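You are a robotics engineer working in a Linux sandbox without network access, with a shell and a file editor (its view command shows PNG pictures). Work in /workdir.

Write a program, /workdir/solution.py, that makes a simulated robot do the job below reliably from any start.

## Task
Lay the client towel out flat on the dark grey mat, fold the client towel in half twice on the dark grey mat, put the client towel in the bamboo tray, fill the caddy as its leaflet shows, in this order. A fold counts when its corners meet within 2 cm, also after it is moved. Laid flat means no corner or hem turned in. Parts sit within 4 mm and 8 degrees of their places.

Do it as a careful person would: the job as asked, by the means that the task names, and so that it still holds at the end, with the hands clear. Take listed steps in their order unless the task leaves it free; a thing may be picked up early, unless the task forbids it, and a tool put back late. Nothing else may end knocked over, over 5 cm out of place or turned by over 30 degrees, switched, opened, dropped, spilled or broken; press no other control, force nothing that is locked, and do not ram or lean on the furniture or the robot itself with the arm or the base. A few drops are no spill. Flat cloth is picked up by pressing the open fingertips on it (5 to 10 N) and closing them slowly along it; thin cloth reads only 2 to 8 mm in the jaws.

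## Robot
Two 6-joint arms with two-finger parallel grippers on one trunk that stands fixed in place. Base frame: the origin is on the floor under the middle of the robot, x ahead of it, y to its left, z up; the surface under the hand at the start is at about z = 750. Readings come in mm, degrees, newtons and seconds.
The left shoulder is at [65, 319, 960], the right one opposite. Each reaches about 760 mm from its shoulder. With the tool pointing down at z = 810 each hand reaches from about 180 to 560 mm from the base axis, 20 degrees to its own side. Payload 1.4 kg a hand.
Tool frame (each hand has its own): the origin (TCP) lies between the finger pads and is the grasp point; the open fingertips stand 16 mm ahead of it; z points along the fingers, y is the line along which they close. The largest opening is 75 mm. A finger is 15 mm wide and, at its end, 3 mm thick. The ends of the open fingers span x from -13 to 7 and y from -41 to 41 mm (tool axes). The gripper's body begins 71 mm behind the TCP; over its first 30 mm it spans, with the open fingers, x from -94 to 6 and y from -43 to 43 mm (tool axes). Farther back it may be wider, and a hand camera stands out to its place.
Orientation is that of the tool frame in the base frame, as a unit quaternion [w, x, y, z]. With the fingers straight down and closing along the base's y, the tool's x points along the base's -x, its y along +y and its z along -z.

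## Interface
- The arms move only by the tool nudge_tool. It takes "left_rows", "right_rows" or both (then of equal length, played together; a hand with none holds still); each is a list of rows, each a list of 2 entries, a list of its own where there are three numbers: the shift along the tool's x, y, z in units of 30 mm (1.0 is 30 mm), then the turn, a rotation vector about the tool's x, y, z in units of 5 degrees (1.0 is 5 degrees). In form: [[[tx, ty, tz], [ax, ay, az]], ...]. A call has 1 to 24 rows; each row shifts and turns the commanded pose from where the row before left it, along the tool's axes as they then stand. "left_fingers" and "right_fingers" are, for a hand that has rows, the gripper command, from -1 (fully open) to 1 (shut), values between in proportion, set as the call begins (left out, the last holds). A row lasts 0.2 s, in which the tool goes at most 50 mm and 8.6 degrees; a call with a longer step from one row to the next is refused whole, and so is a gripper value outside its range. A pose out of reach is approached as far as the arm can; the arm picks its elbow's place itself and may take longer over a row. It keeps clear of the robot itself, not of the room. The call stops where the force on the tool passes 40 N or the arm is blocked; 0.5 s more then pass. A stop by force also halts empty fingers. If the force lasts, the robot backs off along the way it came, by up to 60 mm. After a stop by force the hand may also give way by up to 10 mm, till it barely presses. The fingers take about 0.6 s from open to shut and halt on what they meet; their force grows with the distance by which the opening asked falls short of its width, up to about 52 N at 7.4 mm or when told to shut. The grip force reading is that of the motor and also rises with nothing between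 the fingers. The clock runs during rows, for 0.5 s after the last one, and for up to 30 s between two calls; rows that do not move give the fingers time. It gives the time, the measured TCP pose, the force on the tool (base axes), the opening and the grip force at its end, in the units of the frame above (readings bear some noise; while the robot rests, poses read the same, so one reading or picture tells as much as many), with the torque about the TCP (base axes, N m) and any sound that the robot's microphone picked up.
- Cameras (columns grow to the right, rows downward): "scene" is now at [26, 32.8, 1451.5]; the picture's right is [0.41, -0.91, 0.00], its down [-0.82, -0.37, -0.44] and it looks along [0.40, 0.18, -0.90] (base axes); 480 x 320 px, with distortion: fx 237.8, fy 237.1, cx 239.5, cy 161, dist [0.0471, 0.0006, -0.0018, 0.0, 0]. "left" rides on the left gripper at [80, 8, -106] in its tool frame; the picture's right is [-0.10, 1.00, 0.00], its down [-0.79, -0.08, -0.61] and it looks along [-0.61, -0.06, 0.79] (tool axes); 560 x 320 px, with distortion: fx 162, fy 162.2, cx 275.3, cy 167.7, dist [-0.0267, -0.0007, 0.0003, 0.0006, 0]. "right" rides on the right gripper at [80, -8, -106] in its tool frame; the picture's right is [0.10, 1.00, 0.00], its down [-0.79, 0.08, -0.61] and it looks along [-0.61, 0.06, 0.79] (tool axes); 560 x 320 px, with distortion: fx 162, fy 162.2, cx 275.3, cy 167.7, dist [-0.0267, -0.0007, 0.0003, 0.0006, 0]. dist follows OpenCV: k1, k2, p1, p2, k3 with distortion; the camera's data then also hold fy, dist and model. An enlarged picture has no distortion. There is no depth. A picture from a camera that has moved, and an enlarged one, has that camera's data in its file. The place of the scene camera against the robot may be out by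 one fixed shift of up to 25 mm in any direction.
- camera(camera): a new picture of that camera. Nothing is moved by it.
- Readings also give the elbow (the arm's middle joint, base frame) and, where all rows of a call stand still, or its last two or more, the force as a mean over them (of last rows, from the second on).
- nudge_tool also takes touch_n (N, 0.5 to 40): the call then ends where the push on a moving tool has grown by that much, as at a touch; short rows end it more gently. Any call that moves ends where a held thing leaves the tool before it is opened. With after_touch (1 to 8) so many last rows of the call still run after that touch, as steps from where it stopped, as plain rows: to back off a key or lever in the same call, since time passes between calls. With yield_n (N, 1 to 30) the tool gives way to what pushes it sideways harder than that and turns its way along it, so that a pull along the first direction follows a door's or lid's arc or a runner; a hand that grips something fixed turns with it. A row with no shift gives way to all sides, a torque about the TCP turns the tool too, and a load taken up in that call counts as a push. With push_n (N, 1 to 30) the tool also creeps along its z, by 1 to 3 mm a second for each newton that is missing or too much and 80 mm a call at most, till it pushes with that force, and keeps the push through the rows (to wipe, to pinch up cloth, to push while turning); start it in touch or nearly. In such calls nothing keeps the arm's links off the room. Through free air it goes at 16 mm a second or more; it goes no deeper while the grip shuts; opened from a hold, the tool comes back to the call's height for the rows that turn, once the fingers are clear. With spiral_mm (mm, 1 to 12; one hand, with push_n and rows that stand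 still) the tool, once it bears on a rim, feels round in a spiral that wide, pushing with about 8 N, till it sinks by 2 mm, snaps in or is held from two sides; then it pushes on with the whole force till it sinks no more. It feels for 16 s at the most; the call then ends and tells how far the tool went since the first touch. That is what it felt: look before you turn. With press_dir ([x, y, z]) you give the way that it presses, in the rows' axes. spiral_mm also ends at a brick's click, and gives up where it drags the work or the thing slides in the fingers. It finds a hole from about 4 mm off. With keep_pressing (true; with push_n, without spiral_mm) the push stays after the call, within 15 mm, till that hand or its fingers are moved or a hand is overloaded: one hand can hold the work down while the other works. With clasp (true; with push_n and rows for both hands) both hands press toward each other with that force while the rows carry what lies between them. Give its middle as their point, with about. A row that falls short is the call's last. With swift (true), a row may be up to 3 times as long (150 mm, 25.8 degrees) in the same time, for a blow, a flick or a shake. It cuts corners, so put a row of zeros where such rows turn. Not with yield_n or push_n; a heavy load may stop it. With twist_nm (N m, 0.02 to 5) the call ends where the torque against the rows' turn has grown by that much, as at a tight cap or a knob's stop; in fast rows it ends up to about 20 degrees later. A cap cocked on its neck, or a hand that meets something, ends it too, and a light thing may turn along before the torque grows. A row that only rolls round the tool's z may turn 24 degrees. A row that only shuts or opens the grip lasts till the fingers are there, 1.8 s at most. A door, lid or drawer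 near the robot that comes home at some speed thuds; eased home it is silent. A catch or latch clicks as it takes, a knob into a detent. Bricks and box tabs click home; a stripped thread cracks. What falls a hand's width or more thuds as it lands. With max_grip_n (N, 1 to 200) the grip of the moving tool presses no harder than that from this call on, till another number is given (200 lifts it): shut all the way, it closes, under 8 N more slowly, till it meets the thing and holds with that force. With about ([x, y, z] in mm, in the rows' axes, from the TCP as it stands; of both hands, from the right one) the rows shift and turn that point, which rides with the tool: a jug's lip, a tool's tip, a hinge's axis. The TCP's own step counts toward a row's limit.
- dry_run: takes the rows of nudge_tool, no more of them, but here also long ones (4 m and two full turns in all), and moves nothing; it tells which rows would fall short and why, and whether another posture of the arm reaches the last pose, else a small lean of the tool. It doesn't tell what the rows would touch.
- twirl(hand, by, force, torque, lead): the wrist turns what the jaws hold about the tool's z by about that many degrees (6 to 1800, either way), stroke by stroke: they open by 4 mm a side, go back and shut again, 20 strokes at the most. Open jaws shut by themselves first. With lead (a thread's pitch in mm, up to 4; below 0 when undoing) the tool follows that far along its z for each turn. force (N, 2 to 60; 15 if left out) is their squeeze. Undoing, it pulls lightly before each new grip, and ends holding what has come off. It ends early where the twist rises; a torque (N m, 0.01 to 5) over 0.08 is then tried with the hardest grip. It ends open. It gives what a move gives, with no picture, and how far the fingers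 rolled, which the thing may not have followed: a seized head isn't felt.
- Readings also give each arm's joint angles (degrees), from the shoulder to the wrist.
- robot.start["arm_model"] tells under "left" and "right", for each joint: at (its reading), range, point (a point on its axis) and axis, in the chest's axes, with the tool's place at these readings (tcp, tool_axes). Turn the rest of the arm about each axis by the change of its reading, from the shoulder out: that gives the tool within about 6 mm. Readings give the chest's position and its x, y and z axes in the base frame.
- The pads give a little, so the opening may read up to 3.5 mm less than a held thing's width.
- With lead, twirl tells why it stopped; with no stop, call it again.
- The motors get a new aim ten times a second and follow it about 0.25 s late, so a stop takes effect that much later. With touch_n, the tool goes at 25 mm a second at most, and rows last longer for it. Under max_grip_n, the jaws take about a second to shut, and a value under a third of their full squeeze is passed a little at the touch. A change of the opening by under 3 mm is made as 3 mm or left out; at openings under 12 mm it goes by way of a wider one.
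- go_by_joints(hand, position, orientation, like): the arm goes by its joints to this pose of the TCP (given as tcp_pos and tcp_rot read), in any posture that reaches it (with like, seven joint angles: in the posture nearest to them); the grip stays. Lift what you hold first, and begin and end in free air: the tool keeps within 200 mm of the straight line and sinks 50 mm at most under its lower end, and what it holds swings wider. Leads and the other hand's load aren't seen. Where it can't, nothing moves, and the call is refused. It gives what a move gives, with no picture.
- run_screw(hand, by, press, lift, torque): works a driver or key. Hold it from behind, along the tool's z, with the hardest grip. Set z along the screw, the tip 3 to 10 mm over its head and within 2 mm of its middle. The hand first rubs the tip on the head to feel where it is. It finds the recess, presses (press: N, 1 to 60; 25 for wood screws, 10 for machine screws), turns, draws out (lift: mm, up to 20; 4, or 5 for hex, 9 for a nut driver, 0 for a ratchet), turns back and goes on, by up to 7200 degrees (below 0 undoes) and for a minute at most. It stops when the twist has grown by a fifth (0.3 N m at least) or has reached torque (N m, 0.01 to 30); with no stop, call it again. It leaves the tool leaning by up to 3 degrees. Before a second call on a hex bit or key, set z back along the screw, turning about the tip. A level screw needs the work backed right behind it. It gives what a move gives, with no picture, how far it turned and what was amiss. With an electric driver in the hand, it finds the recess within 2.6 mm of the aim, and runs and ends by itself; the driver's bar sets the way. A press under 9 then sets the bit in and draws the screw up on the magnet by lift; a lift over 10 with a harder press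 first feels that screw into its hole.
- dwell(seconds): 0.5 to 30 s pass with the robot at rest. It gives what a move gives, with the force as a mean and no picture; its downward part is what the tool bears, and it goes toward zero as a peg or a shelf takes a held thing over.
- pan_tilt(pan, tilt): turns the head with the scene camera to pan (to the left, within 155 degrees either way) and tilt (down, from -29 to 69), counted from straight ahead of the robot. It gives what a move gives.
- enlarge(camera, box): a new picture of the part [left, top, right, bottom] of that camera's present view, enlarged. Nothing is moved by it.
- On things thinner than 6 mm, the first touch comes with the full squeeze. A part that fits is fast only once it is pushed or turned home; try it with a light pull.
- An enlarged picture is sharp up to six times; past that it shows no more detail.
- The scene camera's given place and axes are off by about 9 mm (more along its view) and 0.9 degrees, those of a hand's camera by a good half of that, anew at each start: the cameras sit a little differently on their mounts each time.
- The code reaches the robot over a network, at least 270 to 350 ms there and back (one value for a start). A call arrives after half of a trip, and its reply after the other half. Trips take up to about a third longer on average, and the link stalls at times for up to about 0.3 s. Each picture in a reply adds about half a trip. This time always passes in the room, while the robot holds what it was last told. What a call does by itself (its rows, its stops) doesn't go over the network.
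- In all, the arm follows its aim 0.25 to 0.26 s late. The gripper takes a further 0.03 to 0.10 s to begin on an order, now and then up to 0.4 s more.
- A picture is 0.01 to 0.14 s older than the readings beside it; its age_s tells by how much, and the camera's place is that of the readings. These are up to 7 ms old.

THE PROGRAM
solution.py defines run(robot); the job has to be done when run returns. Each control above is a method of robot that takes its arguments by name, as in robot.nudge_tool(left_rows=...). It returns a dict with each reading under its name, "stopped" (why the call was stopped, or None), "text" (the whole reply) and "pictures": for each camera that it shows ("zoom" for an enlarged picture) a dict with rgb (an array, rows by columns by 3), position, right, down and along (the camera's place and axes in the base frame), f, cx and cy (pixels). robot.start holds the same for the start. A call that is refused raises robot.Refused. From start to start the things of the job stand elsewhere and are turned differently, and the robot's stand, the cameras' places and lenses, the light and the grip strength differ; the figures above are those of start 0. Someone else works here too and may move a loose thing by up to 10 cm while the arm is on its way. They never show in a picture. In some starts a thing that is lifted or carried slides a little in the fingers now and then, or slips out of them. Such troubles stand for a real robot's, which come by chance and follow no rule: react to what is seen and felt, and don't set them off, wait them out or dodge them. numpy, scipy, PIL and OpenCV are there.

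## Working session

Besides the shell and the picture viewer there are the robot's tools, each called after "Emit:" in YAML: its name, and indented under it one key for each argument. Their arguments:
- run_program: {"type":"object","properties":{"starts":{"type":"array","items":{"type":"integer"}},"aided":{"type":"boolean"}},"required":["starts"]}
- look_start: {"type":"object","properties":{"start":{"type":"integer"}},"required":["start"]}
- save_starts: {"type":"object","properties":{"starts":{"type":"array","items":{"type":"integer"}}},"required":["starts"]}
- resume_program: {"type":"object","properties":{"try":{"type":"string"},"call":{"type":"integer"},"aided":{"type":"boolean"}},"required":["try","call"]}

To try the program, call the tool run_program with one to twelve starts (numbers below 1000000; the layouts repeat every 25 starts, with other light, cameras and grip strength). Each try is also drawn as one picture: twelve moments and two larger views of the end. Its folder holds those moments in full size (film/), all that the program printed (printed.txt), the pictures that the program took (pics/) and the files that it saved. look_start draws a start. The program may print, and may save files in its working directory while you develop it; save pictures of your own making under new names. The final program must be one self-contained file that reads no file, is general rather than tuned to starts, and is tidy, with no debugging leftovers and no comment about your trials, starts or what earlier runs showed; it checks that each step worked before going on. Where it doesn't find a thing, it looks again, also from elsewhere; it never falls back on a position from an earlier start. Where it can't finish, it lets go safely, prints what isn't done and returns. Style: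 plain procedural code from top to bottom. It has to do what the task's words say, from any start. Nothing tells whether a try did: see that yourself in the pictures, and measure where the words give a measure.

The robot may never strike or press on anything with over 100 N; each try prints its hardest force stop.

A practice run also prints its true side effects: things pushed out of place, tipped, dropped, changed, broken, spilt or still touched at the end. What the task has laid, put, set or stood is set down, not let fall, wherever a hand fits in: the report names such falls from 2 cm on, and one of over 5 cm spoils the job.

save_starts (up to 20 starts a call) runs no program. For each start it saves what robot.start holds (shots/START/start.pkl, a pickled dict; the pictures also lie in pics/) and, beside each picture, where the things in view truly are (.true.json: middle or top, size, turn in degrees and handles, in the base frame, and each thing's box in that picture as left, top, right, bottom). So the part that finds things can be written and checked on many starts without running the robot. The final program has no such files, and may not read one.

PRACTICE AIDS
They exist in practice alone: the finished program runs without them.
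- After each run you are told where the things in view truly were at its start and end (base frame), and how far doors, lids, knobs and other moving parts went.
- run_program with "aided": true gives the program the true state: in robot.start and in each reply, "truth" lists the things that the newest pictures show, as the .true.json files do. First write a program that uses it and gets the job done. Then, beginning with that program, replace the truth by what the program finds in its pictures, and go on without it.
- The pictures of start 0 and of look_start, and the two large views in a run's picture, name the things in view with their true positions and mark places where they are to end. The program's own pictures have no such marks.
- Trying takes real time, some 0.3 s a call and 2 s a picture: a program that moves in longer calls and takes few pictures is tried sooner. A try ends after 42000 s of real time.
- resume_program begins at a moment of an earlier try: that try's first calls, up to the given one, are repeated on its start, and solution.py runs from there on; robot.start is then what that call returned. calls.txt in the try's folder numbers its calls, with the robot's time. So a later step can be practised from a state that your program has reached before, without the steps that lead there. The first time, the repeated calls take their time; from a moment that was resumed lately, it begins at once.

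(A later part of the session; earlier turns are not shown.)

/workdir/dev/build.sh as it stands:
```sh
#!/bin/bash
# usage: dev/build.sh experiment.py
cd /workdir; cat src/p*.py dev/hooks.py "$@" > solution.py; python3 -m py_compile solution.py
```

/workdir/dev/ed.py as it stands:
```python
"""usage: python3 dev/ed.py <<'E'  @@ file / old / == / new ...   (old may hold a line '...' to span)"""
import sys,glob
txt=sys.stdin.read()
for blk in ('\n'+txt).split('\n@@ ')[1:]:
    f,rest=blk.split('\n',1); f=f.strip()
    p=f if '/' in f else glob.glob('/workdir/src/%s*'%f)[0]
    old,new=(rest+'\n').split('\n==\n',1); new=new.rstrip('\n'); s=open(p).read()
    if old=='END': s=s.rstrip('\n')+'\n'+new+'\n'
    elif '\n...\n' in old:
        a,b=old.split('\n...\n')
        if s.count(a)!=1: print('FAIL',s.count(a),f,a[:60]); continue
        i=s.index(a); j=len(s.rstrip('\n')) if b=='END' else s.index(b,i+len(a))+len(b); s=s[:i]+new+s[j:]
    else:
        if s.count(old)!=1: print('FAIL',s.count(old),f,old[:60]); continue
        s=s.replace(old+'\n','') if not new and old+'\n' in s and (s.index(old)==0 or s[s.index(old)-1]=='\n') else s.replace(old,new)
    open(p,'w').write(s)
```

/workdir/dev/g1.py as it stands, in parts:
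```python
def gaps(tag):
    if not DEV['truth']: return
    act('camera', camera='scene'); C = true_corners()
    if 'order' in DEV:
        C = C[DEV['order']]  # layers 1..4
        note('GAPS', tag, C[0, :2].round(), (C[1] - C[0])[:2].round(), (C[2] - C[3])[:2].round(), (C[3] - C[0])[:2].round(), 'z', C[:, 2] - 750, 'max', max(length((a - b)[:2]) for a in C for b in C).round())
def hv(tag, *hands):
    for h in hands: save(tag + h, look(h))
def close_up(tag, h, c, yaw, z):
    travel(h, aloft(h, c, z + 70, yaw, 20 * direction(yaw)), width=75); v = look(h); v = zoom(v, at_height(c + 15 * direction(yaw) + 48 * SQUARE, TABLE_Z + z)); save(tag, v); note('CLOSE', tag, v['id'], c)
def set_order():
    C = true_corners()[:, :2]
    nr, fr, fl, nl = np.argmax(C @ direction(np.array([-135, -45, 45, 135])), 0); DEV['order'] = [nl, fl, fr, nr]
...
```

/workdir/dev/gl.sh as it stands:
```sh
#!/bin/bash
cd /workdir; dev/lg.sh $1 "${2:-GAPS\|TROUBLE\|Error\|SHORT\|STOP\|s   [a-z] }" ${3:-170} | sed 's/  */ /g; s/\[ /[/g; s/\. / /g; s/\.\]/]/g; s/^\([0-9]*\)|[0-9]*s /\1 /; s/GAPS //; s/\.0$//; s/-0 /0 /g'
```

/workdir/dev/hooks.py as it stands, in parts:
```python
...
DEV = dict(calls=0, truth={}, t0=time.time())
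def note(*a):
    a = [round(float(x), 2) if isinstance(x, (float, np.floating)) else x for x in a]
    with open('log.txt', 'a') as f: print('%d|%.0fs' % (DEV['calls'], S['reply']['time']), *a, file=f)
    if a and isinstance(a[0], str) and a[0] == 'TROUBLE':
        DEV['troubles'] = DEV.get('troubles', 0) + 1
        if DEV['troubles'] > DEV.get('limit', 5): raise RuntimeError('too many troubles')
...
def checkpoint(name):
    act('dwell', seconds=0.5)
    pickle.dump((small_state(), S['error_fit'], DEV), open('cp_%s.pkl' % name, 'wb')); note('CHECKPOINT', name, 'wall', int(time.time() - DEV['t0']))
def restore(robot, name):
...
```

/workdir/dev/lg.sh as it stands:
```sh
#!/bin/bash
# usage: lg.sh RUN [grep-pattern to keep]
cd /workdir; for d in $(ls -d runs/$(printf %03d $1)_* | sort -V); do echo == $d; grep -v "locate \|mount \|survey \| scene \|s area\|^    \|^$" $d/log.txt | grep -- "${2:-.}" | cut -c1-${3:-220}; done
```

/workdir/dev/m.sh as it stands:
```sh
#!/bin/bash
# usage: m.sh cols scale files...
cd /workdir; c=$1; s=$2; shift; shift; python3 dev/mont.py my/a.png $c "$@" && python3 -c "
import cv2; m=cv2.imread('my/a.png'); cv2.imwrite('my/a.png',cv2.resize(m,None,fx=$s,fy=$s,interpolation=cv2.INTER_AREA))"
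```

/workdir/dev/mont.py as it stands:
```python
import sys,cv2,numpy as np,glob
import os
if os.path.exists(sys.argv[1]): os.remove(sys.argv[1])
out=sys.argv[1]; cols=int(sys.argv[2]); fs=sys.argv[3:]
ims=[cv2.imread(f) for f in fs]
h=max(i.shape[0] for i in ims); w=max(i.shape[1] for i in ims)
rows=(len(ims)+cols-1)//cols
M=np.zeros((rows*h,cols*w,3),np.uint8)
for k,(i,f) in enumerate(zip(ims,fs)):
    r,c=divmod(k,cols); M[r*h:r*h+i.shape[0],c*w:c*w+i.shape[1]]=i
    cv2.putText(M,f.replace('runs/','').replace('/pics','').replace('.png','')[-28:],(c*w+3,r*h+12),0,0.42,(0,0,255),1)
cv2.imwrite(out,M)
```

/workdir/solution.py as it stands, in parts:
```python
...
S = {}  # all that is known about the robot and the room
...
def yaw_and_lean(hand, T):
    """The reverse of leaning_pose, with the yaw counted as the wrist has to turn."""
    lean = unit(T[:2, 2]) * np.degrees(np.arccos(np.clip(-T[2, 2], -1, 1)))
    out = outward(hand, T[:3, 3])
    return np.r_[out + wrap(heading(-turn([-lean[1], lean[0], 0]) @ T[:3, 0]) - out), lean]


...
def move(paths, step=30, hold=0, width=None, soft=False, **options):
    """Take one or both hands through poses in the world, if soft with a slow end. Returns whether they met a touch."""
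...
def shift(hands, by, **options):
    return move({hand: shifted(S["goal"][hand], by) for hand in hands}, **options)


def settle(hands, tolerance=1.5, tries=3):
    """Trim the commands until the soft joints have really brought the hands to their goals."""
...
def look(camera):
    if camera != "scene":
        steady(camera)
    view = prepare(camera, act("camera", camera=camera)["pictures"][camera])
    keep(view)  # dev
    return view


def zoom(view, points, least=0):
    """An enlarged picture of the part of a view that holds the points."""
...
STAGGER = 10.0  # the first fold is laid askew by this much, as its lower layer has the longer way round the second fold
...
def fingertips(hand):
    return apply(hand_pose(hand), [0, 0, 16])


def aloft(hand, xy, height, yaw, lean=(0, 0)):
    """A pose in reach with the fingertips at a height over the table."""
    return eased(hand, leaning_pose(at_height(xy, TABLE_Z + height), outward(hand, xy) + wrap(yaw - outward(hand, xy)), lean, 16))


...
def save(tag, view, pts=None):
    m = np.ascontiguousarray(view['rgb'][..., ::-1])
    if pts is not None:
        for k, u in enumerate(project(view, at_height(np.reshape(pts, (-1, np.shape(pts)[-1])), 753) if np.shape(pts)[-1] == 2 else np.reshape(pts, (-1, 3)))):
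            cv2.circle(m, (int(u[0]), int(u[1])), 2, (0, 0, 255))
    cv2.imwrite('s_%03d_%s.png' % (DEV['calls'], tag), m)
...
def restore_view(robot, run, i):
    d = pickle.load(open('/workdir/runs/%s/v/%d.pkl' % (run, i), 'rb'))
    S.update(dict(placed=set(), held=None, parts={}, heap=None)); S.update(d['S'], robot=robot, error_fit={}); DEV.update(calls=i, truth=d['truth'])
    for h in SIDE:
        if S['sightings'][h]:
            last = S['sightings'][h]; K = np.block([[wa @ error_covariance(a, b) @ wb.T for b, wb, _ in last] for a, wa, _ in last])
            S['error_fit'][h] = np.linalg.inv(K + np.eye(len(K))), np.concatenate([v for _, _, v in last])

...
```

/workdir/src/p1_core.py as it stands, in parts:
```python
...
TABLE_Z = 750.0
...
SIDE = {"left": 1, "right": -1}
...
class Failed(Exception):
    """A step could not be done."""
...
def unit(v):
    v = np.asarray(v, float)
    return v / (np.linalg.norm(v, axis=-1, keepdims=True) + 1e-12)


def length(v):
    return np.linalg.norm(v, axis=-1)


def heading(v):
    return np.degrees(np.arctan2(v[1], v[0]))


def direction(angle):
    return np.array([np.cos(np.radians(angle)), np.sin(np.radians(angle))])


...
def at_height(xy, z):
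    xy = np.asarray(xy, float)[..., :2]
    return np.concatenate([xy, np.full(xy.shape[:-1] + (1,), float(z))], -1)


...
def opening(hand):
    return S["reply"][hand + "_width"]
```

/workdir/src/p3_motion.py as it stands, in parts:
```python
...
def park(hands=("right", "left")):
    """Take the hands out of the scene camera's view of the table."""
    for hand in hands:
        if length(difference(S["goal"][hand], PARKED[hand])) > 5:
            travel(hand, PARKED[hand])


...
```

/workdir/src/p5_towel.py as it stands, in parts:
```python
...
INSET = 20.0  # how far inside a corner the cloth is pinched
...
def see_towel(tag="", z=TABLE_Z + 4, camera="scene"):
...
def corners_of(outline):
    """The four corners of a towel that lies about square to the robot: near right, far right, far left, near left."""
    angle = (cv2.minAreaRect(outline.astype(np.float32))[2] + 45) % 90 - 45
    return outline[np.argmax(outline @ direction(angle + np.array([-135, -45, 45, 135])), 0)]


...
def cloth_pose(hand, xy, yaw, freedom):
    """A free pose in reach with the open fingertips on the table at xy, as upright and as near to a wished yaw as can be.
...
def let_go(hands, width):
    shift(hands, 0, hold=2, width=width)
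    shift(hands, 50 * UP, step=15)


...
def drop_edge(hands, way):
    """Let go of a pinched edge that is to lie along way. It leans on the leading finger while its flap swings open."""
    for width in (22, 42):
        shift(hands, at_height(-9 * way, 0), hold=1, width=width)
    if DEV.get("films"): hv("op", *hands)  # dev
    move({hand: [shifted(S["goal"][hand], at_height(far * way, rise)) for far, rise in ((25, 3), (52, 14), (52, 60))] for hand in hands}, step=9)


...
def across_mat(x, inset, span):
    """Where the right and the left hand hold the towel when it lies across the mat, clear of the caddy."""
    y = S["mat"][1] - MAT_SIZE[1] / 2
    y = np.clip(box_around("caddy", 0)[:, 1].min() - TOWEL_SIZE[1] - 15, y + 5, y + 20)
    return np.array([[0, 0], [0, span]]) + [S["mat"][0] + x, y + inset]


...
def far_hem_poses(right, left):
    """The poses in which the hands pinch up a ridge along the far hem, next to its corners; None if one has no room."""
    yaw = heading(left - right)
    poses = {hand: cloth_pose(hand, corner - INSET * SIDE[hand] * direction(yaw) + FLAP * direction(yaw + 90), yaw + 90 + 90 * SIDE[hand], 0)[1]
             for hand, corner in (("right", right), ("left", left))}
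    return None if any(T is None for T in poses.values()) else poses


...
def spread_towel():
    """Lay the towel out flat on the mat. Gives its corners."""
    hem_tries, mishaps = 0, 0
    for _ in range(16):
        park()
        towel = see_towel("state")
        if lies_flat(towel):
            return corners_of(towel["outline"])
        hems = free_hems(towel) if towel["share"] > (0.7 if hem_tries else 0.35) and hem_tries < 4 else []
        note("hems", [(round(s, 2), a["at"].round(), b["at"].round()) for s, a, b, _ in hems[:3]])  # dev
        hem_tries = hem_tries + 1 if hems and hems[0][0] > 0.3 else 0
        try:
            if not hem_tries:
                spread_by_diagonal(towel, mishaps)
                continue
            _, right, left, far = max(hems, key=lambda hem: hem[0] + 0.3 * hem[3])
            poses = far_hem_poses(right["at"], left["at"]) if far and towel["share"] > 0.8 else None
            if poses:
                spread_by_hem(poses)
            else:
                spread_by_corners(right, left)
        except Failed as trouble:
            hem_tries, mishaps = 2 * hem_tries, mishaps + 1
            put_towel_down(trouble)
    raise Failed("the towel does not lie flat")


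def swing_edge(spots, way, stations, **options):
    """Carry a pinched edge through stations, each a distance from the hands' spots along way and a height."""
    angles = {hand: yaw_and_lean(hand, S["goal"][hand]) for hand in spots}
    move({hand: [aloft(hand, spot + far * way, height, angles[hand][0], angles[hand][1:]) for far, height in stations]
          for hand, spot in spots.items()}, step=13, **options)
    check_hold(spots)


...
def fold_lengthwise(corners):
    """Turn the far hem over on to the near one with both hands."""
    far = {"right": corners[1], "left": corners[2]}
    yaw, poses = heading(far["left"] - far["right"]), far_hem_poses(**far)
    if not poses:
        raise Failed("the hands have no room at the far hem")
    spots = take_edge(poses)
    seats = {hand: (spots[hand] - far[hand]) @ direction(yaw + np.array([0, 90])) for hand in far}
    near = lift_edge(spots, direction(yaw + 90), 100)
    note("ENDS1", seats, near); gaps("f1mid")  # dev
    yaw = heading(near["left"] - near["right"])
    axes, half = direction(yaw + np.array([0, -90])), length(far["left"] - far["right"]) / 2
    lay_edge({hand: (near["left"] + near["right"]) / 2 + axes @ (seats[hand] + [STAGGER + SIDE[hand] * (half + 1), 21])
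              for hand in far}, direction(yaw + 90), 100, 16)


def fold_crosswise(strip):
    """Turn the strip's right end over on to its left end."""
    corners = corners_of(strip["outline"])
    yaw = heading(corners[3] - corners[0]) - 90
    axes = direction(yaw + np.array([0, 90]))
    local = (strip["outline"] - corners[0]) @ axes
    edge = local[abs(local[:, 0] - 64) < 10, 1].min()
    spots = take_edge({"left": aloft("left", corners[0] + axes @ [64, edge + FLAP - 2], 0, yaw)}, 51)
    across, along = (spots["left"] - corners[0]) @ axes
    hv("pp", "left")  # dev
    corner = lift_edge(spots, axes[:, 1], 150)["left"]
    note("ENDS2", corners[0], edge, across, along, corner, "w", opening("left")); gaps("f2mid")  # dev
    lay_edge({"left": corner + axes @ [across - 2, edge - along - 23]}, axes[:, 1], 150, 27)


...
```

View /workdir/my/a.png

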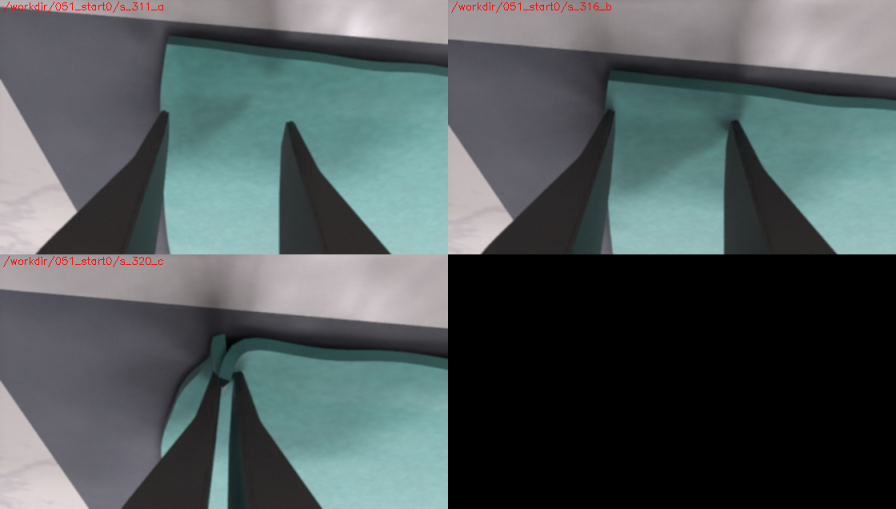

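```bash
cd /workdir && python3 dev/ed.py <<'E'
@@ p5
FLAP = 25.0
==
FLAP = 29.0
@@ p5
def far_hem_poses(right, left):
...
def take_edge(poses, width=42):
==
def edge_point(outline, near, inward):
    """Where the towel begins on the line that runs through a point at its edge with the heading inward."""
    local = (outline - near) @ direction(inward + np.array([0, 90]))
    return near + np.clip(local[abs(local[:, 1]) < 6, 0].min(initial=12), -12, 12) * direction(inward)


def far_hem_poses(outline, right, left):
    """The poses in which the hands pinch up a ridge along the far hem, next to its corners; None if one has no room."""
    yaw, poses = heading(left - right), {}
    for hand, corner in (("right", right), ("left", left)):
        edge = edge_point(outline, corner - INSET * SIDE[hand] * direction(yaw), yaw + 90)
        poses[hand] = cloth_pose(hand, edge + FLAP * direction(yaw + 90), yaw + 90 + 90 * SIDE[hand], 0)[1]
    return None if any(T is None for T in poses.values()) else poses


def take_edge(poses, width=46):
@@ p5
    """Lay the towel out flat on the mat. Gives its corners."""
==
    """Lay the towel out flat on the mat. Gives it as it is seen there."""
@@ p5
            return corners_of(towel["outline"])
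        hems
==
            return towel
        hems
@@ p5
far_hem_poses(right["at"], left["at"])
==
far_hem_poses(towel["outline"], right["at"], left["at"])
@@ p5
def fold_lengthwise(corners):
...
    if not poses:
==
def fold_lengthwise(towel):
    """Turn the far hem over on to the near one with both hands."""
    far = dict(zip(("right", "left"), corners_of(towel["outline"])[1:3]))
    yaw, poses = heading(far["left"] - far["right"]), far_hem_poses(towel["outline"], **far)
    if not poses:
@@ p5
(half + 1), 21])
==
(half + 1), 19])
@@ dev/g1.py
    c = spread_towel(); set_order()
==
    t = spread_towel(); set_order()
@@ dev/g1.py
        fold_lengthwise(c);
==
        fold_lengthwise(t);
E
cat > dev/r.py <<'E'
def run(robot):
    restore(robot, 'flat5'); DEV['stop'] = 1000; DEV['films'] = 1
    try:
        t = see_towel('state')
        fold_lengthwise(t); park(); t = see_towel('fold1', 755); gaps('fold1'); checkpoint('strip5')
        fold_crosswise(t); park(); t = see_towel('fold2', 762); gaps('fold2')
    except Exception:
        note(traceback.format_exc()[-600:])
E
dev/build.sh dev/g1.py dev/r.py
```

```text
(no output)
```

Emit:
resume_program:
  try: "050_start0"
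  call: 300
  aided: true

```text
start 0: the program ran to its end; ended at 837 s after 76 calls; force stops 0; side effects: towel tray was pushed out of place; picture: runs/052_start0/film.png
truly, at the start (base frame, mm): client towel middle [377.0, 177.0, 774.0], its own corners [[275.0, 150.0, 753.0], [400.0, 201.0, 753.0], [509.0, 234.0, 753.0], [272.0, 138.0, 753.0]], 22% lying open; dark grey mat top [380.0, 250.0, 750.0], turned -90.0 degrees; bamboo tray top [395.0, -98.0, 754.0], turned -110.0 degrees; manicure caddy middle [445.0, 593.0, 770.0], turned -92.0 degrees; base coat bottle middle [262.0, 658.0, 797.0], turned 111.0 degrees; cherry polish bottle middle [396.0, 388.0, 789.0], turned 161.0 degrees; top coat bottle middle [210.0, 575.0, 797.0], turned -2.0 degrees; nail prep bottle middle [337.0, 662.0, 797.0], turned -92.0 degrees; small oil bottle middle [247.0, 441.0, 764.0], turned 179.0 degrees; hand cream tube middle [203.0, 621.0, 800.0], turned 87.0 degrees; nail dusting brush middle [205.0, 758.0, 765.0], turned -3.0 degrees; bamboo tray middle [395.0, -98.0, 760.0], turned -110.0 degrees; caddy board middle [345.0, 596.0, 754.0], turned -92.0 degrees
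truly, at the end (base frame, mm): client towel middle [295.0, 269.0, 766.0], its own corners [[275.0, 372.0, 770.0], [303.0, 387.0, 772.0], [234.0, 389.0, 756.0], [322.0, 163.0, 786.0]], 29% lying open; dark grey mat top [380.0, 250.0, 750.0], turned -90.0 degrees; bamboo tray top [375.0, -243.0, 754.0], turned -2.0 degrees; manicure caddy middle [445.0, 593.0, 770.0], turned -92.0 degrees; base coat bottle middle [262.0, 658.0, 797.0], turned 111.0 degrees; cherry polish bottle middle [301.0, 751.0, 789.0], turned -158.0 degrees; top coat bottle middle [210.0, 575.0, 797.0], turned -2.0 degrees; nail prep bottle middle [337.0, 662.0, 797.0], turned -92.0 degrees; small oil bottle middle [300.0, 560.0, 797.0], turned 2.0 degrees; hand cream tube middle [203.0, 621.0, 800.0], turned 87.0 degrees; nail dusting brush middle [205.0, 758.0, 765.0], turned -3.0 degrees; bamboo tray middle [375.0, -243.0, 760.0], turned -2.0 degrees; caddy board middle [345.0, 596.0, 754.0], turned -92.0 degrees
```

```bash
cd /workdir; grep -v "locate\|SEEN" runs/052_start0/log.txt | cut -c1-220 | tail -40; R=/workdir/runs/052_start0; dev/m.sh 3 0.6 $R/s_*_{laid,op,fold}*.png
```

```text
300|693s restored /workdir/runs/050_start0/cp_flat5.pkl 0.3
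302|693s TOWEL state [[524, 30, 753], [533, 426, 753], [240, 425, 757], [235, 36, 767]] open 1.0 top 767.0 sides [396. 293. 389. 289.]
305|702s       swinging [-0.7  0.1 -1.6] [37.9, 64.3, 0.0, 33.4, 68.7, 76.1, -44.0]
314|718s pinch right [500.8  46.  765. ] [88.9  0.4 20. ] [-0.7 -0.1  9.5] [-1.5 -0.6  3.8] shut [2.2 2.8 3.7] w 3.5
322|743s pinch left [506.1 407.6 766. ] [-91.1   0.    0. ] [-0.1 -0.8  6.9] [-0.5 -0.7  4.8] shut [1.  0.2 5. ] w 6.6
325|747s TOWEL midright [[417, 34, 834], [422, 413, 813], [256, 429, 756], [254, 31, 765]] open 0.62 top 842.0 sides [379. 167. 398. 163.]
327|747s TOWEL midleft [[417, 34, 834], [422, 413, 813], [256, 429, 756], [254, 31, 765]] open 0.62 top 842.0 sides [379. 167. 398. 163.]
327|747s ENDS1 {'right': array([19.3, 26.6]), 'left': array([-20.7,  27.2])} {'right': array([244.8,  39.4]), 'left': array([254.7, 427.5])}
328|747s GAPS f1mid [256. 429.] [166. -16.] [163.   3.] [  -2. -398.] z [ 6. 63. 84. 15.] max 427.0
332|758s laid [ 0.8  2.4 15.6] [ 0.4 -1.1 15.1]
348|785s TOWEL fold1 [[279, 32, 769], [326, 416, 770], [251, 415, 757], [223, 29, 766]] open 0.49 top 775.0 sides [387.  75. 387.  56.]
349|785s GAPS fold1 [251. 415.] [75.  1.] [56.  3.] [ -28. -386.] z [ 7. 20. 19. 16.] max 400.0
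350|788s CHECKPOINT strip5 wall 195
358|807s pinch left [288.8  48.5 766. ] [-4.2  0.   0. ] [-0.2 -0.4  9.4] [-0.7 -0.2  7.7] shut [-3.3  5.3  8. ] w 4.7
362|812s TOWEL midleft [[302, 188, 907], [336, 399, 766], [253, 408, 757], [342, 104, 753]] open 0.37 top 912.0 sides [214.  83. 317.  93.]
362|812s ENDS2 [223.2  29.3] -2.99 63.26 23.73 [253.1 409.6] w 4.3
363|812s GAPS f2mid [253. 408.] [83. -9.] [-40.  85.] [  89. -305.] z [  7.  16. 157.   3.] max 318.0
365|821s laid [ 1.4  0.  26. ]
375|835s TOWEL fold2 [[294, 381, 770], [322, 396, 772], [253, 398, 756], [341, 172, 786]] open 0.29 top 798.0 sides [ 32.  69. 243. 214.]
376|835s GAPS fold2 [253. 398.] [69. -2.] [-47. 209.] [  88. -226.] z [ 6. 22. 20. 36.] max 243.0
```

View /workdir/my/a.png

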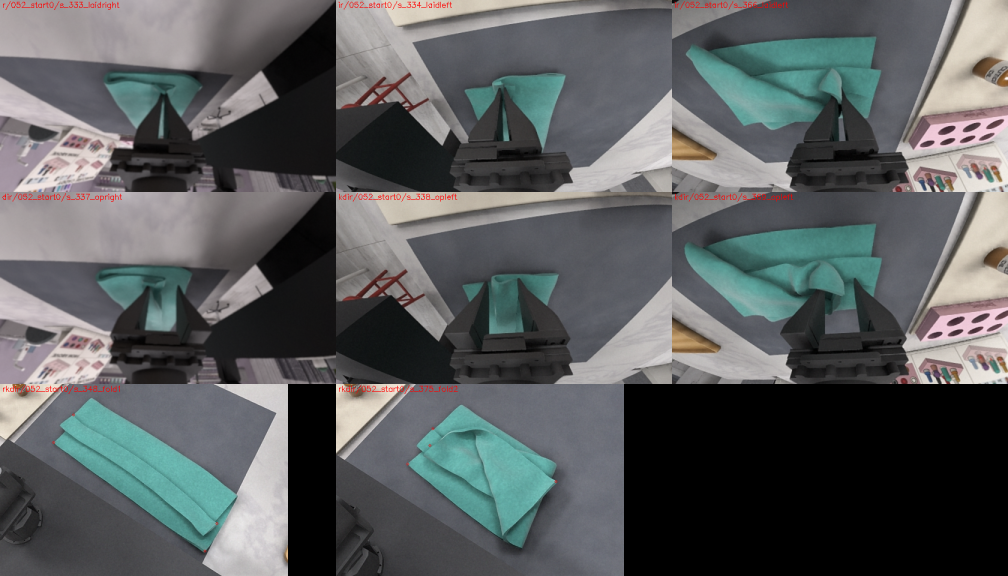

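```bash
cd /workdir && grep -n "^def " dev/p5_old2.txt | tail -22; sed -n '/^def fold_lengthwise/,/^def slide_tray/p' dev/p5_old2.txt; dev/gl.sh 39 "GAPS fold1" | head -40
```

```text
144:def take_both(points, yaws, ends, width=70, freedom=90):
154:def fingertips(hand):
158:def aloft(hand, xy, height, yaw, lean=(0, 0)):
163:def let_go(hands, width):
168:def smooth_down(lasts, width, pull):
176:def lay_out(lasts, depth, run_in):
201:def work_edge():
206:def across_mat(x, inset, span):
213:def spread_by_diagonal(towel, attempt):
238:def spread_by_hem(right, left, away):
246:def spread_neatly(right, left):
255:def put_towel_down(trouble):
265:def spread_towel():
294:def fold_lengthwise(middles):
303:def end_of(towel, sign, aside):
315:def fold_crosswise(strip):
335:def slide_stack(stack, xy):
345:def slide_tray(place):
370:def make_room():
376:def frame_around(outline):
384:def load_tray(stack):
402:def shake_out(towel):
def fold_lengthwise(middles):
    """Lift the towel by the middles of its short hems, so that its halves hang together, and lay it down open side first."""
    along = unit(middles[1] - middles[0])
    points = middles + 22 * np.array([along, -along])
    lasts = take_both(points, [heading(along)] * 2, across_mat(50, 22, length(points[1] - points[0])), 60, 0)
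    lay_out(lasts, 130, (-210, DEV.get("side", 0)))
    let_go(list(lasts), 50)


def end_of(towel, sign, aside):
    """A point on the right (sign -1) or left (1) end of the folded towel, some way in from its open side; and its yaw."""
    outline = towel["outline"]
    corner = outline[np.argmax(outline @ [-1, sign])]
    edge = outline[(abs(outline[:, 0] - corner[0]) < 25) & (abs(sign * (corner[1] - outline[:, 1]) - 70) < 50)]
    slope, base = np.polyfit(edge[:, 1], edge[:, 0], 1)
    yaw = -np.degrees(np.arctan(slope))
    axes = direction(yaw + np.array([0, 90]))
    local, depth = outline @ axes, base * axes[0, 0] + aside
    return axes @ [depth, sign * (sign * local[abs(local[:, 0] - depth + 15) < 25, 1]).max()], yaw


def fold_crosswise(strip):
    """Pinch the strip's right end and turn it over on to the left end like a page."""
    aside, over = DEV.get("aside", 52), DEV.get("over", -3)
    start, yaw = end_of(strip, -1, aside)
    way = direction(yaw + 90)
    pinch("left", aloft("left", start + (35 + DEV.get("ftail", 5)) * way, 0, yaw))
    gaps("f2pinched")  # dev
    move({"left": [aloft("left", start + far * way, height, yaw) for far, height in ((45, 40), (85, 100), (150, 122))]}, step=14)
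    check_hold(["left"])
    end, yaw = end_of(see_towel("mid", TABLE_Z + 7, "left"), 1, aside)
    note("ENDS", start, end, yaw, "w", opening("left")); over -= DEV.get("ftail", 5) - 5  # dev
    way = direction(yaw + 90)
    move({"left": [aloft("left", end + (over - short) * way, height, yaw) for short, height in ((195, 122), (135, 95), (95, 58), (80, 30))]}, step=14, soft=True)
    settle(["left"], 2)
    check_hold(["left"])
    gaps("f2laid")  # dev
    shift(["left"], at_height(32 * way, 0), step=11, width=75, hold=2)
    shift(["left"], at_height(45 * way, 4), step=8)


def slide_stack(stack, xy):
    """Slide the folded towel to a place under the left fingertips, and set it square."""
    middle, _, yaw = frame_around(stack["outline"])
    travel("left", aloft("left", middle, 50, yaw), width=75)
    settle(["left"], 2)
    move({"left": aloft("left", middle, 14, yaw)}, step=6, hold=1)
    move({"left": aloft("left", xy, 14, 0)}, step=12, hold=1)
    shift(["left"], 50 * UP, step=15)


def slide_tray(place):
== runs/039_start0
247 fold1 [318 49 753] [-12 -3] [-7 -8] [-1 389] z [3 6 8 4] max 392
== runs/039_start1
260 fold1 [276 17 753] [6 5] [-5 4] [-7 384] z [3 11 11 4] max 388
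== runs/039_start2
620 fold1 [288 49 753] [-19 1] [-8 -5] [-24 387] z [3 3 9 3] max 388
== runs/039_start3
699 fold1 [296 91 753] [-12 0] [-7 -1] [-4 390] z [3 11 11 3] max 390
== runs/039_start4
449 fold1 [314 64 753] [-14 -1] [-11 -2] [-15 381] z [3 4 8 3] max 382
== runs/039_start5
== runs/039_start6
264 fold1 [335 38 753] [-15 3] [-8 1] [-8 391] z [3 7 14 3] max 392
== runs/039_start7
== runs/039_start9
== runs/039_start10
461 fold1 [318 37 753] [-16 2] [-14 3] [-8 390] z [3 5 5 4] max 394
== runs/039_start11
== runs/039_start14
743 fold1 [306 70 753] [-11 -1] [-7 -2] [-7 389] z [3 7 7 3] max 390
```

```bash
cd /workdir && ls runs/052_start0/film; which gcc cc g++; python3 - <<'E'
import cv2,numpy as np
R='runs/052_start0/'
ims=[cv2.resize(cv2.imread(R+n)[100:215,170:390],None,fx=2.4,fy=2.4,interpolation=cv2.INTER_CUBIC) for n in ('s_333_laidright.png','s_334_laidleft.png','s_337_opright.png','s_338_opleft.png')]
cv2.imwrite('my/a.png',np.vstack([np.hstack(ims[:2]),np.hstack(ims[2:])]))
E
```

```text
00_691s.png
01_693s.png
02_731s.png
03_731s.png
04_750s.png
05_785s.png
06_786s.png
07_814s.png
08_835s.png
09_835s.png
10_837s.png
11_837s.pngwhich: no gcc in (/usr/local/sbin:/usr/local/bin:/usr/sbin:/usr/bin:/sbin:/bin)
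which: no cc in (/usr/local/sbin:/usr/local/bin:/usr/sbin:/usr/bin:/sbin:/bin)
which: no g++ in (/usr/local/sbin:/usr/local/bin:/usr/sbin:/usr/bin:/sbin:/bin)
```

View /workdir/my/a.png

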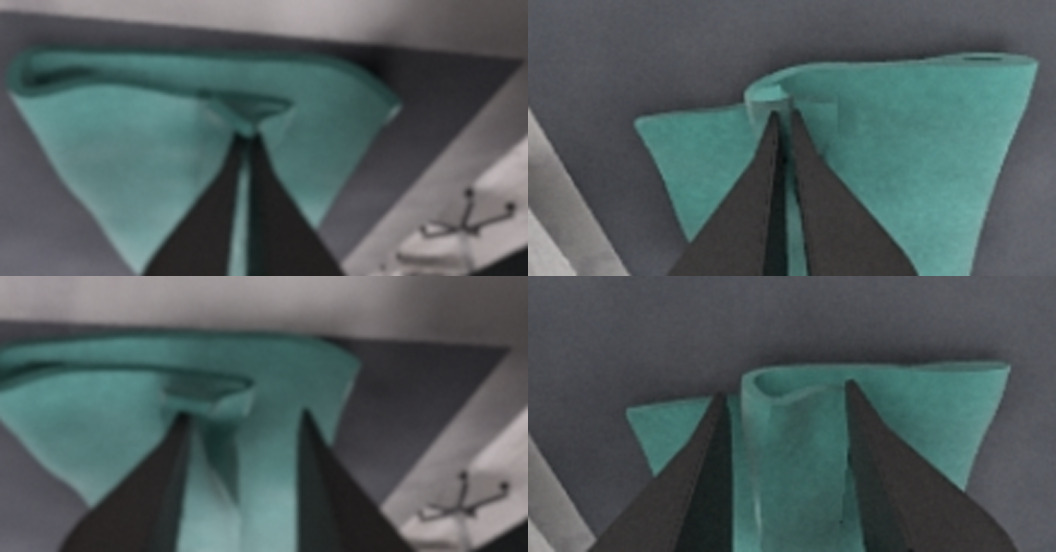

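```bash
cd /workdir && cat > dev/r.py <<'E'
def run(robot):
    P = eval(open('/workdir/dev/params.txt').read().split('\n')[0]); L = open('/workdir/dev/params.txt').read().split('\n')
    restore_view(robot, '052_start0', 327); S['reply'] = robot.start; DEV['stop'] = 1000; DEV['order'] = [2, 1, 0, 3]; note('params', P)
    try:
        seats = {'right': np.array([19.3, 26.6]), 'left': np.array([-20.7,  27.2])}; near = {'right': np.array([248,  33]), 'left': np.array([254.7, 427.5])}
        yaw = heading(near["left"] - near["right"]); axes, half = direction(yaw + np.array([0, -90])), 198
        spots = {hand: (near["left"] + near["right"]) / 2 + axes @ ([seats[hand][0] + STAGGER + SIDE[hand] * (half + 1), P['back']]) for hand in near}
        way = direction(yaw + 90); hands = list(spots)
        angles = {hand: yaw_and_lean(hand, S["goal"][hand]) for hand in spots}
        move({hand: [aloft(hand, spot + far * way, height, angles[hand][0], angles[hand][1:] - P['lean'] * way) for far, height in P['path']] for hand, spot in spots.items()}, step=13, soft=True)
        settle(hands, 2); gaps('laid')
        def z(tag):
            for hand in hands: v = look(hand); save(tag + hand, zoom(v, fingertips(hand), least=220))
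        z('laid')
        shift(hands, 0, hold=3, width=75); gaps('open'); z('op')
    except Exception:
        note(traceback.format_exc()[-600:])
E
cat > dev/p.sh <<'E'
#!/bin/bash
cd /workdir; echo "dict($1)" > dev/params.txt; sed "s|eval(open('/workdir/dev/params.txt').read().split('.n')\[0\]); L = .*|dict($1)|" dev/r.py > dev/r_.py; dev/build.sh dev/g1.py dev/r_.py
E
chmod +x dev/p.sh; dev/p.sh "back=45, lean=0, path=[(-50,80),(-20,55),(0,38)]"; grep -n "P = dict" solution.py
```

```text
1972:    P = dict(back=45, lean=0, path=[(-50,80),(-20,55),(0,38)])
```

Emit:
resume_program:
  try: "052_start0"
  call: 327
  aided: true

```text
start 0: the program ran to its end; ended at 765 s after 15 calls; force stops 0; side effects: towel tray was pushed out of place; picture: runs/053_start0/film.png
truly, at the start (base frame, mm): client towel middle [377.0, 177.0, 774.0], its own corners [[275.0, 150.0, 753.0], [400.0, 201.0, 753.0], [509.0, 234.0, 753.0], [272.0, 138.0, 753.0]], 22% lying open; dark grey mat top [380.0, 250.0, 750.0], turned -90.0 degrees; bamboo tray top [395.0, -98.0, 754.0], turned -110.0 degrees; manicure caddy middle [445.0, 593.0, 770.0], turned -92.0 degrees; base coat bottle middle [262.0, 658.0, 797.0], turned 111.0 degrees; cherry polish bottle middle [396.0, 388.0, 789.0], turned 161.0 degrees; top coat bottle middle [210.0, 575.0, 797.0], turned -2.0 degrees; nail prep bottle middle [337.0, 662.0, 797.0], turned -92.0 degrees; small oil bottle middle [247.0, 441.0, 764.0], turned 179.0 degrees; hand cream tube middle [203.0, 621.0, 800.0], turned 87.0 degrees; nail dusting brush middle [205.0, 758.0, 765.0], turned -3.0 degrees; bamboo tray middle [395.0, -98.0, 760.0], turned -110.0 degrees; caddy board middle [345.0, 596.0, 754.0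], turned -92.0 degrees
truly, at the end (base frame, mm): client towel middle [300.0, 223.0, 759.0], its own corners [[290.0, 28.0, 770.0], [317.0, 414.0, 764.0], [234.0, 420.0, 757.0], [235.0, 23.0, 764.0]], 46% lying open; dark grey mat top [380.0, 250.0, 750.0], turned -90.0 degrees; manicure caddy middle [445.0, 593.0, 770.0], turned -92.0 degrees; top coat bottle middle [210.0, 575.0, 797.0], turned -2.0 degrees; nail prep bottle middle [337.0, 662.0, 797.0], turned -92.0 degrees; small oil bottle middle [300.0, 560.0, 797.0], turned 2.0 degrees; caddy board middle [345.0, 596.0, 754.0], turned -92.0 degrees; bamboo tray middle [375.0, -243.0, 760.0], turned -2.0 degrees
```

```bash
cd /workdir; dev/p.sh "back=45, lean=18, path=[(-50,75),(-25,50),(0,34)]"
```

```text
(no output)
```

Emit:
resume_program:
  try: "052_start0"
  call: 327
  aided: true

```text
start 0: the program ran to its end; ended at 765 s after 15 calls; force stops 0; side effects: towel tray was pushed out of place; client towel is still touched; picture: runs/054_start0/film.png
truly, at the start (base frame, mm): client towel middle [377.0, 177.0, 774.0], its own corners [[275.0, 150.0, 753.0], [400.0, 201.0, 753.0], [509.0, 234.0, 753.0], [272.0, 138.0, 753.0]], 22% lying open; dark grey mat top [380.0, 250.0, 750.0], turned -90.0 degrees; bamboo tray top [395.0, -98.0, 754.0], turned -110.0 degrees; manicure caddy middle [445.0, 593.0, 770.0], turned -92.0 degrees; base coat bottle middle [262.0, 658.0, 797.0], turned 111.0 degrees; cherry polish bottle middle [396.0, 388.0, 789.0], turned 161.0 degrees; top coat bottle middle [210.0, 575.0, 797.0], turned -2.0 degrees; nail prep bottle middle [337.0, 662.0, 797.0], turned -92.0 degrees; small oil bottle middle [247.0, 441.0, 764.0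], turned 179.0 degrees; hand cream tube middle [203.0, 621.0, 800.0], turned 87.0 degrees; nail dusting brush middle [205.0, 758.0, 765.0], turned -3.0 degrees; bamboo tray middle [395.0, -98.0, 760.0], turned -110.0 degrees; caddy board middle [345.0, 596.0, 754.0], turned -92.0 degrees
truly, at the end (base frame, mm): client towel middle [303.0, 224.0, 758.0], its own corners [[300.0, 33.0, 770.0], [322.0, 410.0, 765.0], [233.0, 420.0, 757.0], [234.0, 23.0, 763.0]], 48% lying open; dark grey mat top [380.0, 250.0, 750.0], turned -90.0 degrees; manicure caddy middle [445.0, 593.0, 770.0], turned -92.0 degrees; base coat bottle middle [262.0, 658.0, 797.0], turned 111.0 degrees; top coat bottle middle [210.0, 575.0, 797.0], turned -2.0 degrees; hand cream tube middle [203.0, 621.0, 800.0], turned 87.0 degrees; caddy board middle [345.0, 596.0, 754.0], turned -92.0 degrees; bamboo tray middle [375.0, -243.0, 760.0], turned -2.0 degrees
```

```bash
cd /workdir; cat runs/05[34]_start0/log.txt | cut -c1-200; dev/m.sh 4 0.5 /workdir/runs/05[34]_start0/s_*.png
```

```text
327|749s params {'back': 45, 'lean': 0, 'path': [(-50, 80), (-20, 55), (0, 38)]}
332|758s GAPS laid [252. 429.] [65. -6.] [54.  9.] [   2. -397.] z [ 7. 23. 38. 15.] max 397.0
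338|762s GAPS open [253. 429.] [83. -6.] [55.  5.] [   1. -397.] z [ 7. 14. 20. 14.] max 400.0
327|749s params {'back': 45, 'lean': 18, 'path': [(-50, 75), (-25, 50), (0, 34)]}
332|758s GAPS laid [252. 429.] [68. -7.] [52.  9.] [   2. -397.] z [ 7. 25. 41. 15.] max 397.0
338|762s GAPS open [252. 429.] [ 89. -10.] [66. 10.] [   1. -397.] z [ 7. 15. 20. 13.] max 397.0
```

View /workdir/my/a.png

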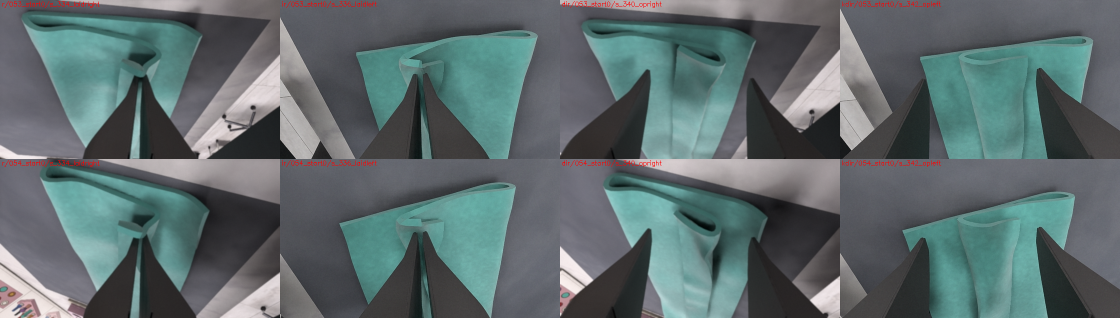

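```bash
cd /workdir && for r in 39 40 41 42 43 44 45 46 47 48; do dev/gl.sh $r "GAPS fold2\|GAPS tray\|GAPS fold1" | grep -v "^==" | sed "s/^/$r: /"; done | cut -c1-120
```

```text
39: 247 fold1 [318 49 753] [-12 -3] [-7 -8] [-1 389] z [3 6 8 4] max 392
39: 274 fold2 [313 69 753] [-11 -3] [-3 -14] [-4 6] z [3 7 15 22] max 14
39: 310 tray [353 -313 757] [-11 -15] [5 -12] [-7 -15] z [7 7 8 31] max 27
39: 260 fold1 [276 17 753] [6 5] [-5 4] [-7 384] z [3 11 11 4] max 388
39: 285 fold2 [275 37 753] [5 3] [-7 -20] [13 9] z [3 9 14 21] max 21
39: 320 tray [292 -289 757] [4 -19] [-4 -3] [6 -23] z [7 12 7 38] max 26
39: 620 fold1 [288 49 753] [-19 1] [-8 -5] [-24 387] z [3 3 9 3] max 388
39: 645 fold2 [289 48 753] [-18 1] [-10 -20] [-3 15] z [3 4 14 22] max 22
39: 682 tray [320 -332 758] [-24 7] [2 -19] [-22 16] z [8 7 14 26] max 27
39: 699 fold1 [296 91 753] [-12 0] [-7 -1] [-4 390] z [3 11 11 3] max 390
39: 723 fold2 [290 115 753] [-12 0] [-2 -14] [-7 8] z [3 8 13 20] max 14
39: 759 tray [327 -265 772] [-12 -35] [-1 -4] [-13 -40] z [22 7 8 20] max 46
39: 449 fold1 [314 64 753] [-14 -1] [-11 -2] [-15 381] z [3 4 8 3] max 382
39: 475 fold2 [320 72 753] [-15 -1] [0 -117] [-5 112] z [3 6 15 33] max 117
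39: 510 tray [340 -249 757] [-5 -36] [-8 -106] [8 41] z [7 7 7 34] max 106
39: 264 fold1 [335 38 753] [-15 3] [-8 1] [-8 391] z [3 7 14 3] max 392
39: 289 fold2 [328 59 753] [-14 3] [-5 -23] [-6 13] z [3 9 11 27] max 24
39: 461 fold1 [318 37 753] [-16 2] [-14 3] [-8 390] z [3 5 5 4] max 394
39: 486 fold2 [315 57 753] [-16 2] [-13 -26] [10 22] z [3 7 15 22] max 33
39: 522 tray [390 -100 757] [-69 -182] [-11 -18] [-47 -207] z [7 7 8 28] max 232
39: 743 fold1 [306 70 753] [-11 -1] [-7 -2] [-7 389] z [3 7 7 3] max 390
39: 768 fold2 [301 89 753] [-11 -0] [0 -14] [-8 8] z [3 8 14 20] max 14
39: 805 tray [329 -323 757] [-10 -3] [-3 -13] [3 -2] z [7 13 17 25] max 16
42: 283 fold1 [342 59 753] [-23 -14] [-30 -19] [2 392] z [3 3 3 4] max 407
42: 308 fold2 [339 397 774] [-16 35] [-32 -19] [1 35] z [24 9 3 5] max 38
43: 292 fold1 [324 430 753] [-11 -4] [-21 2] [22 -391] z [3 9 5 3] max 392
43: 329 fold2 [322 404 753] [-9 -5] [-18 15] [24 -4] z [3 9 12 21] max 33
44: 388 tray [332 -124 757] [-7 -5] [-11 21] [24 -16] z [7 14 18 25] max 33
45: 299 fold1 [263 435 754] [87 10] [84 -3] [-42 -378] z [4 13 17 3] max 409
45: 329 fold2 [266 422 754] [84 -3] [185 131] [-95 -146] z [4 14 22 4] max 229
46: 305 fold2 [328 426 753] [-8 1] [0 24] [-4 -29] z [3 12 18 21] max 30
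47: 298 fold1 [262 442 754] [-1 8] [-2 19] [-5 -396] z [4 10 21 3] max 404
47: 327 fold2 [262 431 753] [-2 9] [-2 8] [8 13] z [3 8 12 21] max 22
48: 296 fold1 [273 443] [56 11] [39 13] [-16 -395] z [5 17 18 3] max 412
48: 332 fold2 [274 435] [59 10] [44 0] [-1 -15] z [5 15 24 27] max 65
48: 364 tray [325 -110] [62 8] [49 11] [-8 -33] z [8 23 24 17] max 81
```

```bash
cd /workdir && cp src/p5_towel.py dev/p5_old3.txt && python3 dev/ed.py <<'E'
@@ p5
STAGGER = 10.0
==
RUN_OUT = [(60, 50), (20, 20), (0, 12)]  # the end of the way on which the towel is laid out
STAGGER = 10.0
@@ p5
def lay_out(lasts, depth, run_in):
...
    first, last = 
==
def lay_out(lasts, stations):
    """Lift the towel till it hangs from the hands and draw it down through stations: distances beyond their last poses, and heights."""
    hands, run_in, depth = list(lasts), stations[0][0] + 10, stations[0][1] - 5
    first, last = 
@@ p5
    way = (run_in - 10, depth + 5), (depth - 30, depth - 25), (60, 50), (20, 20), (0, 12)
...
    settle(hands, 3, 2)
==
    move({hand: [aloft(hand, end + [ahead, 0], height, last[hand][0], last[hand][1:] * (ahead < 100))
                 for ahead, height in stations] for hand, end in zip(hands, ends)}, step=18, soft=True)
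    settle(hands, 3, 2)
@@ p5
    lay_out({"right": right, "left": left}, 225, 250)
==
    lay_out({"right": right, "left": left}, [(240, 230), (195, 200)] + RUN_OUT)
@@ p5
    lay_out(lasts, 285, 315)
==
    lay_out(lasts, [(305, 290), (255, 260)] + RUN_OUT)
@@ p5
def spread_by_hem(poses):
...
    drop_edge(list(lasts), direction(180))
==
def lay_by_hem(poses, x, stations):
    """Pinch up the far hem and lay the towel out the other way up, till the hands are x beyond the mat's middle. Gives the pinched spots."""
    spots, lasts = take_edge(poses), {}
    for hand, end in zip(poses, across_mat(x, INSET, max(length(spots["left"] - spots["right"]), 345))):
        lasts[hand] = aloft(hand, end, 0, -90 * SIDE[hand], (0, yaw_and_lean(hand, poses[hand])[2]))
    lay_out(lasts, stations)
    return spots


def spread_by_hem(poses):
    """Lay the towel out by a ridge along its far hem, which leaves the corners smooth."""
    lay_by_hem(poses, -105, [(282, 255), (220, 225)] + RUN_OUT)
    drop_edge(list(poses), direction(180))
@@ p5
def lift_edge(spots, way, reach):
...
def slide_tray(place):
==
def far_corner(hand):
    """The towel's far corner on a hand's side, as that hand sees it lying on the mat."""
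    outline = see_towel("mid" + hand, TABLE_Z + 5, hand)["outline"]
    return outline[np.argmax(outline @ [1, SIDE[hand]])]


def lay_edge(spots, way, reach, height):
    """Bring a raised edge down along way to a height over the spots."""
    swing_edge(spots, way, [(-reach, reach), (-0.5 * reach, 0.75 * reach), (-0.13 * reach, 0.43 * reach), (0, height)], soft=True)
    settle(list(spots), 2)
    note("laid", *[fingertips(hand) - at_height(spots[hand], TABLE_Z) for hand in spots]); hv("laid", *spots)  # dev


def fold_lengthwise(towel):
    """Lift the towel by its far hem, lay one half down towards the robot and the other half back on top of it."""
    far = dict(zip(("right", "left"), corners_of(towel["outline"])[1:3]))
    hem, poses = far["left"] - far["right"], far_hem_poses(towel["outline"], **far)
    if not poses:
        raise Failed("the hands have no room at the far hem")
    spots = lay_by_hem(poses, -95, [(181, 255), (119, 225), (0, 95)])
    seats = {hand: (spots[hand] - (far["left"] + far["right"]) / 2) @ unit(hem) for hand in far}
    right, left = far_corner("right"), far_corner("left")
    note("ENDS1", seats, right, left); gaps("f1mid")  # dev
    axes = direction(heading(left - right) + np.array([0, -90]))
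    lay_edge({hand: (left + right) / 2 + axes @ [seats[hand] + STAGGER, -24] for hand in far}, axes[:, 1], 100, 22)
    let_go(list(far), 50)


def fold_crosswise(strip):
    """Turn the strip's right end over on to its left end."""
    _, right, left, _ = corners_of(strip["outline"])
    yaw = heading(left - right) - 90
    across, way = direction(yaw), direction(yaw + 90)
    edge = edge_point(strip["outline"], right - 64 * across, yaw + 90)
    spots = take_edge({"left": aloft("left", edge + 25 * way, 0, yaw)}, 51)
    seat = spots["left"] - right
    hv("pp", "left")  # dev
    swing_edge(spots, way, [(18, 50), (68, 112), (142, 135)])
    left = far_corner("left")
    note("ENDS2", right, edge, seat, left, "w", opening("left")); gaps("f2mid")  # dev
    lay_edge({"left": left + (seat @ across + 2) * across - ((spots["left"] - edge) @ way + 23) * way}, way, 140, 27)
    drop_edge(["left"], way)


def slide_tray(place):
@@ p5
corners_of(towel["outline"])[3]
    hand =
==
corners_of(towel["outline"])[2]
    hand =
@@ dev/g1.py
close_up('k1r', 'right', c[0], 60, 7); park(['right']); close_up('k1l', 'left', c[3], -60, 7)
==
close_up('k1r', 'right', c[1], 110, 7); park(['right']); close_up('k1l', 'left', c[2], -100, 7)
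@@ dev/g1.py
corners_of(t['outline'])[3], -60, 15)
==
corners_of(t['outline'])[2], -100, 15)
@@ dev/g1.py
corners_of(t['outline'])[3], -50, 19)
==
corners_of(t['outline'])[2], -90, 19)
E
cat > dev/r.py <<'E'
def run(robot):
    restore(robot, 'flat5'); DEV['stop'] = 1000; DEV['films'] = 1
    try:
        t = see_towel('state')
        fold_lengthwise(t); park(); t = see_towel('fold1', 755); gaps('fold1'); checkpoint('strip6')
        fold_crosswise(t); park(); t = see_towel('fold2', 762); gaps('fold2'); checkpoint('stack6')
    except Exception:
        note(traceback.format_exc()[-600:])
E
dev/build.sh dev/g1.py dev/r.py; grep -n -A6 "^def lay_out" src/p5_towel.py
```

```text
176:def lay_out(lasts, stations):
177-    """Lift the towel till it hangs from the hands and draw it down through stations: distances beyond their last poses, and heights."""
178-    hands, run_in, depth = list(lasts), stations[0][0] + 10, stations[0][1] - 5
179-    first, last = ({hand: yaw_and_lean(hand, poses[hand]) for hand in hands} for poses in (S["goal"], lasts))
180-    starts, ends = (np.array([apply(poses[hand], [0, 0, 16])[:2] for hand in hands]) for poses in (S["goal"], lasts))
181-    was, along = starts[-1] - starts[0], ends[-1] - ends[0]
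182-    before = np.r_[starts.mean(0), length(was), heading(along) + wrap(heading(was) - heading(along))]
```

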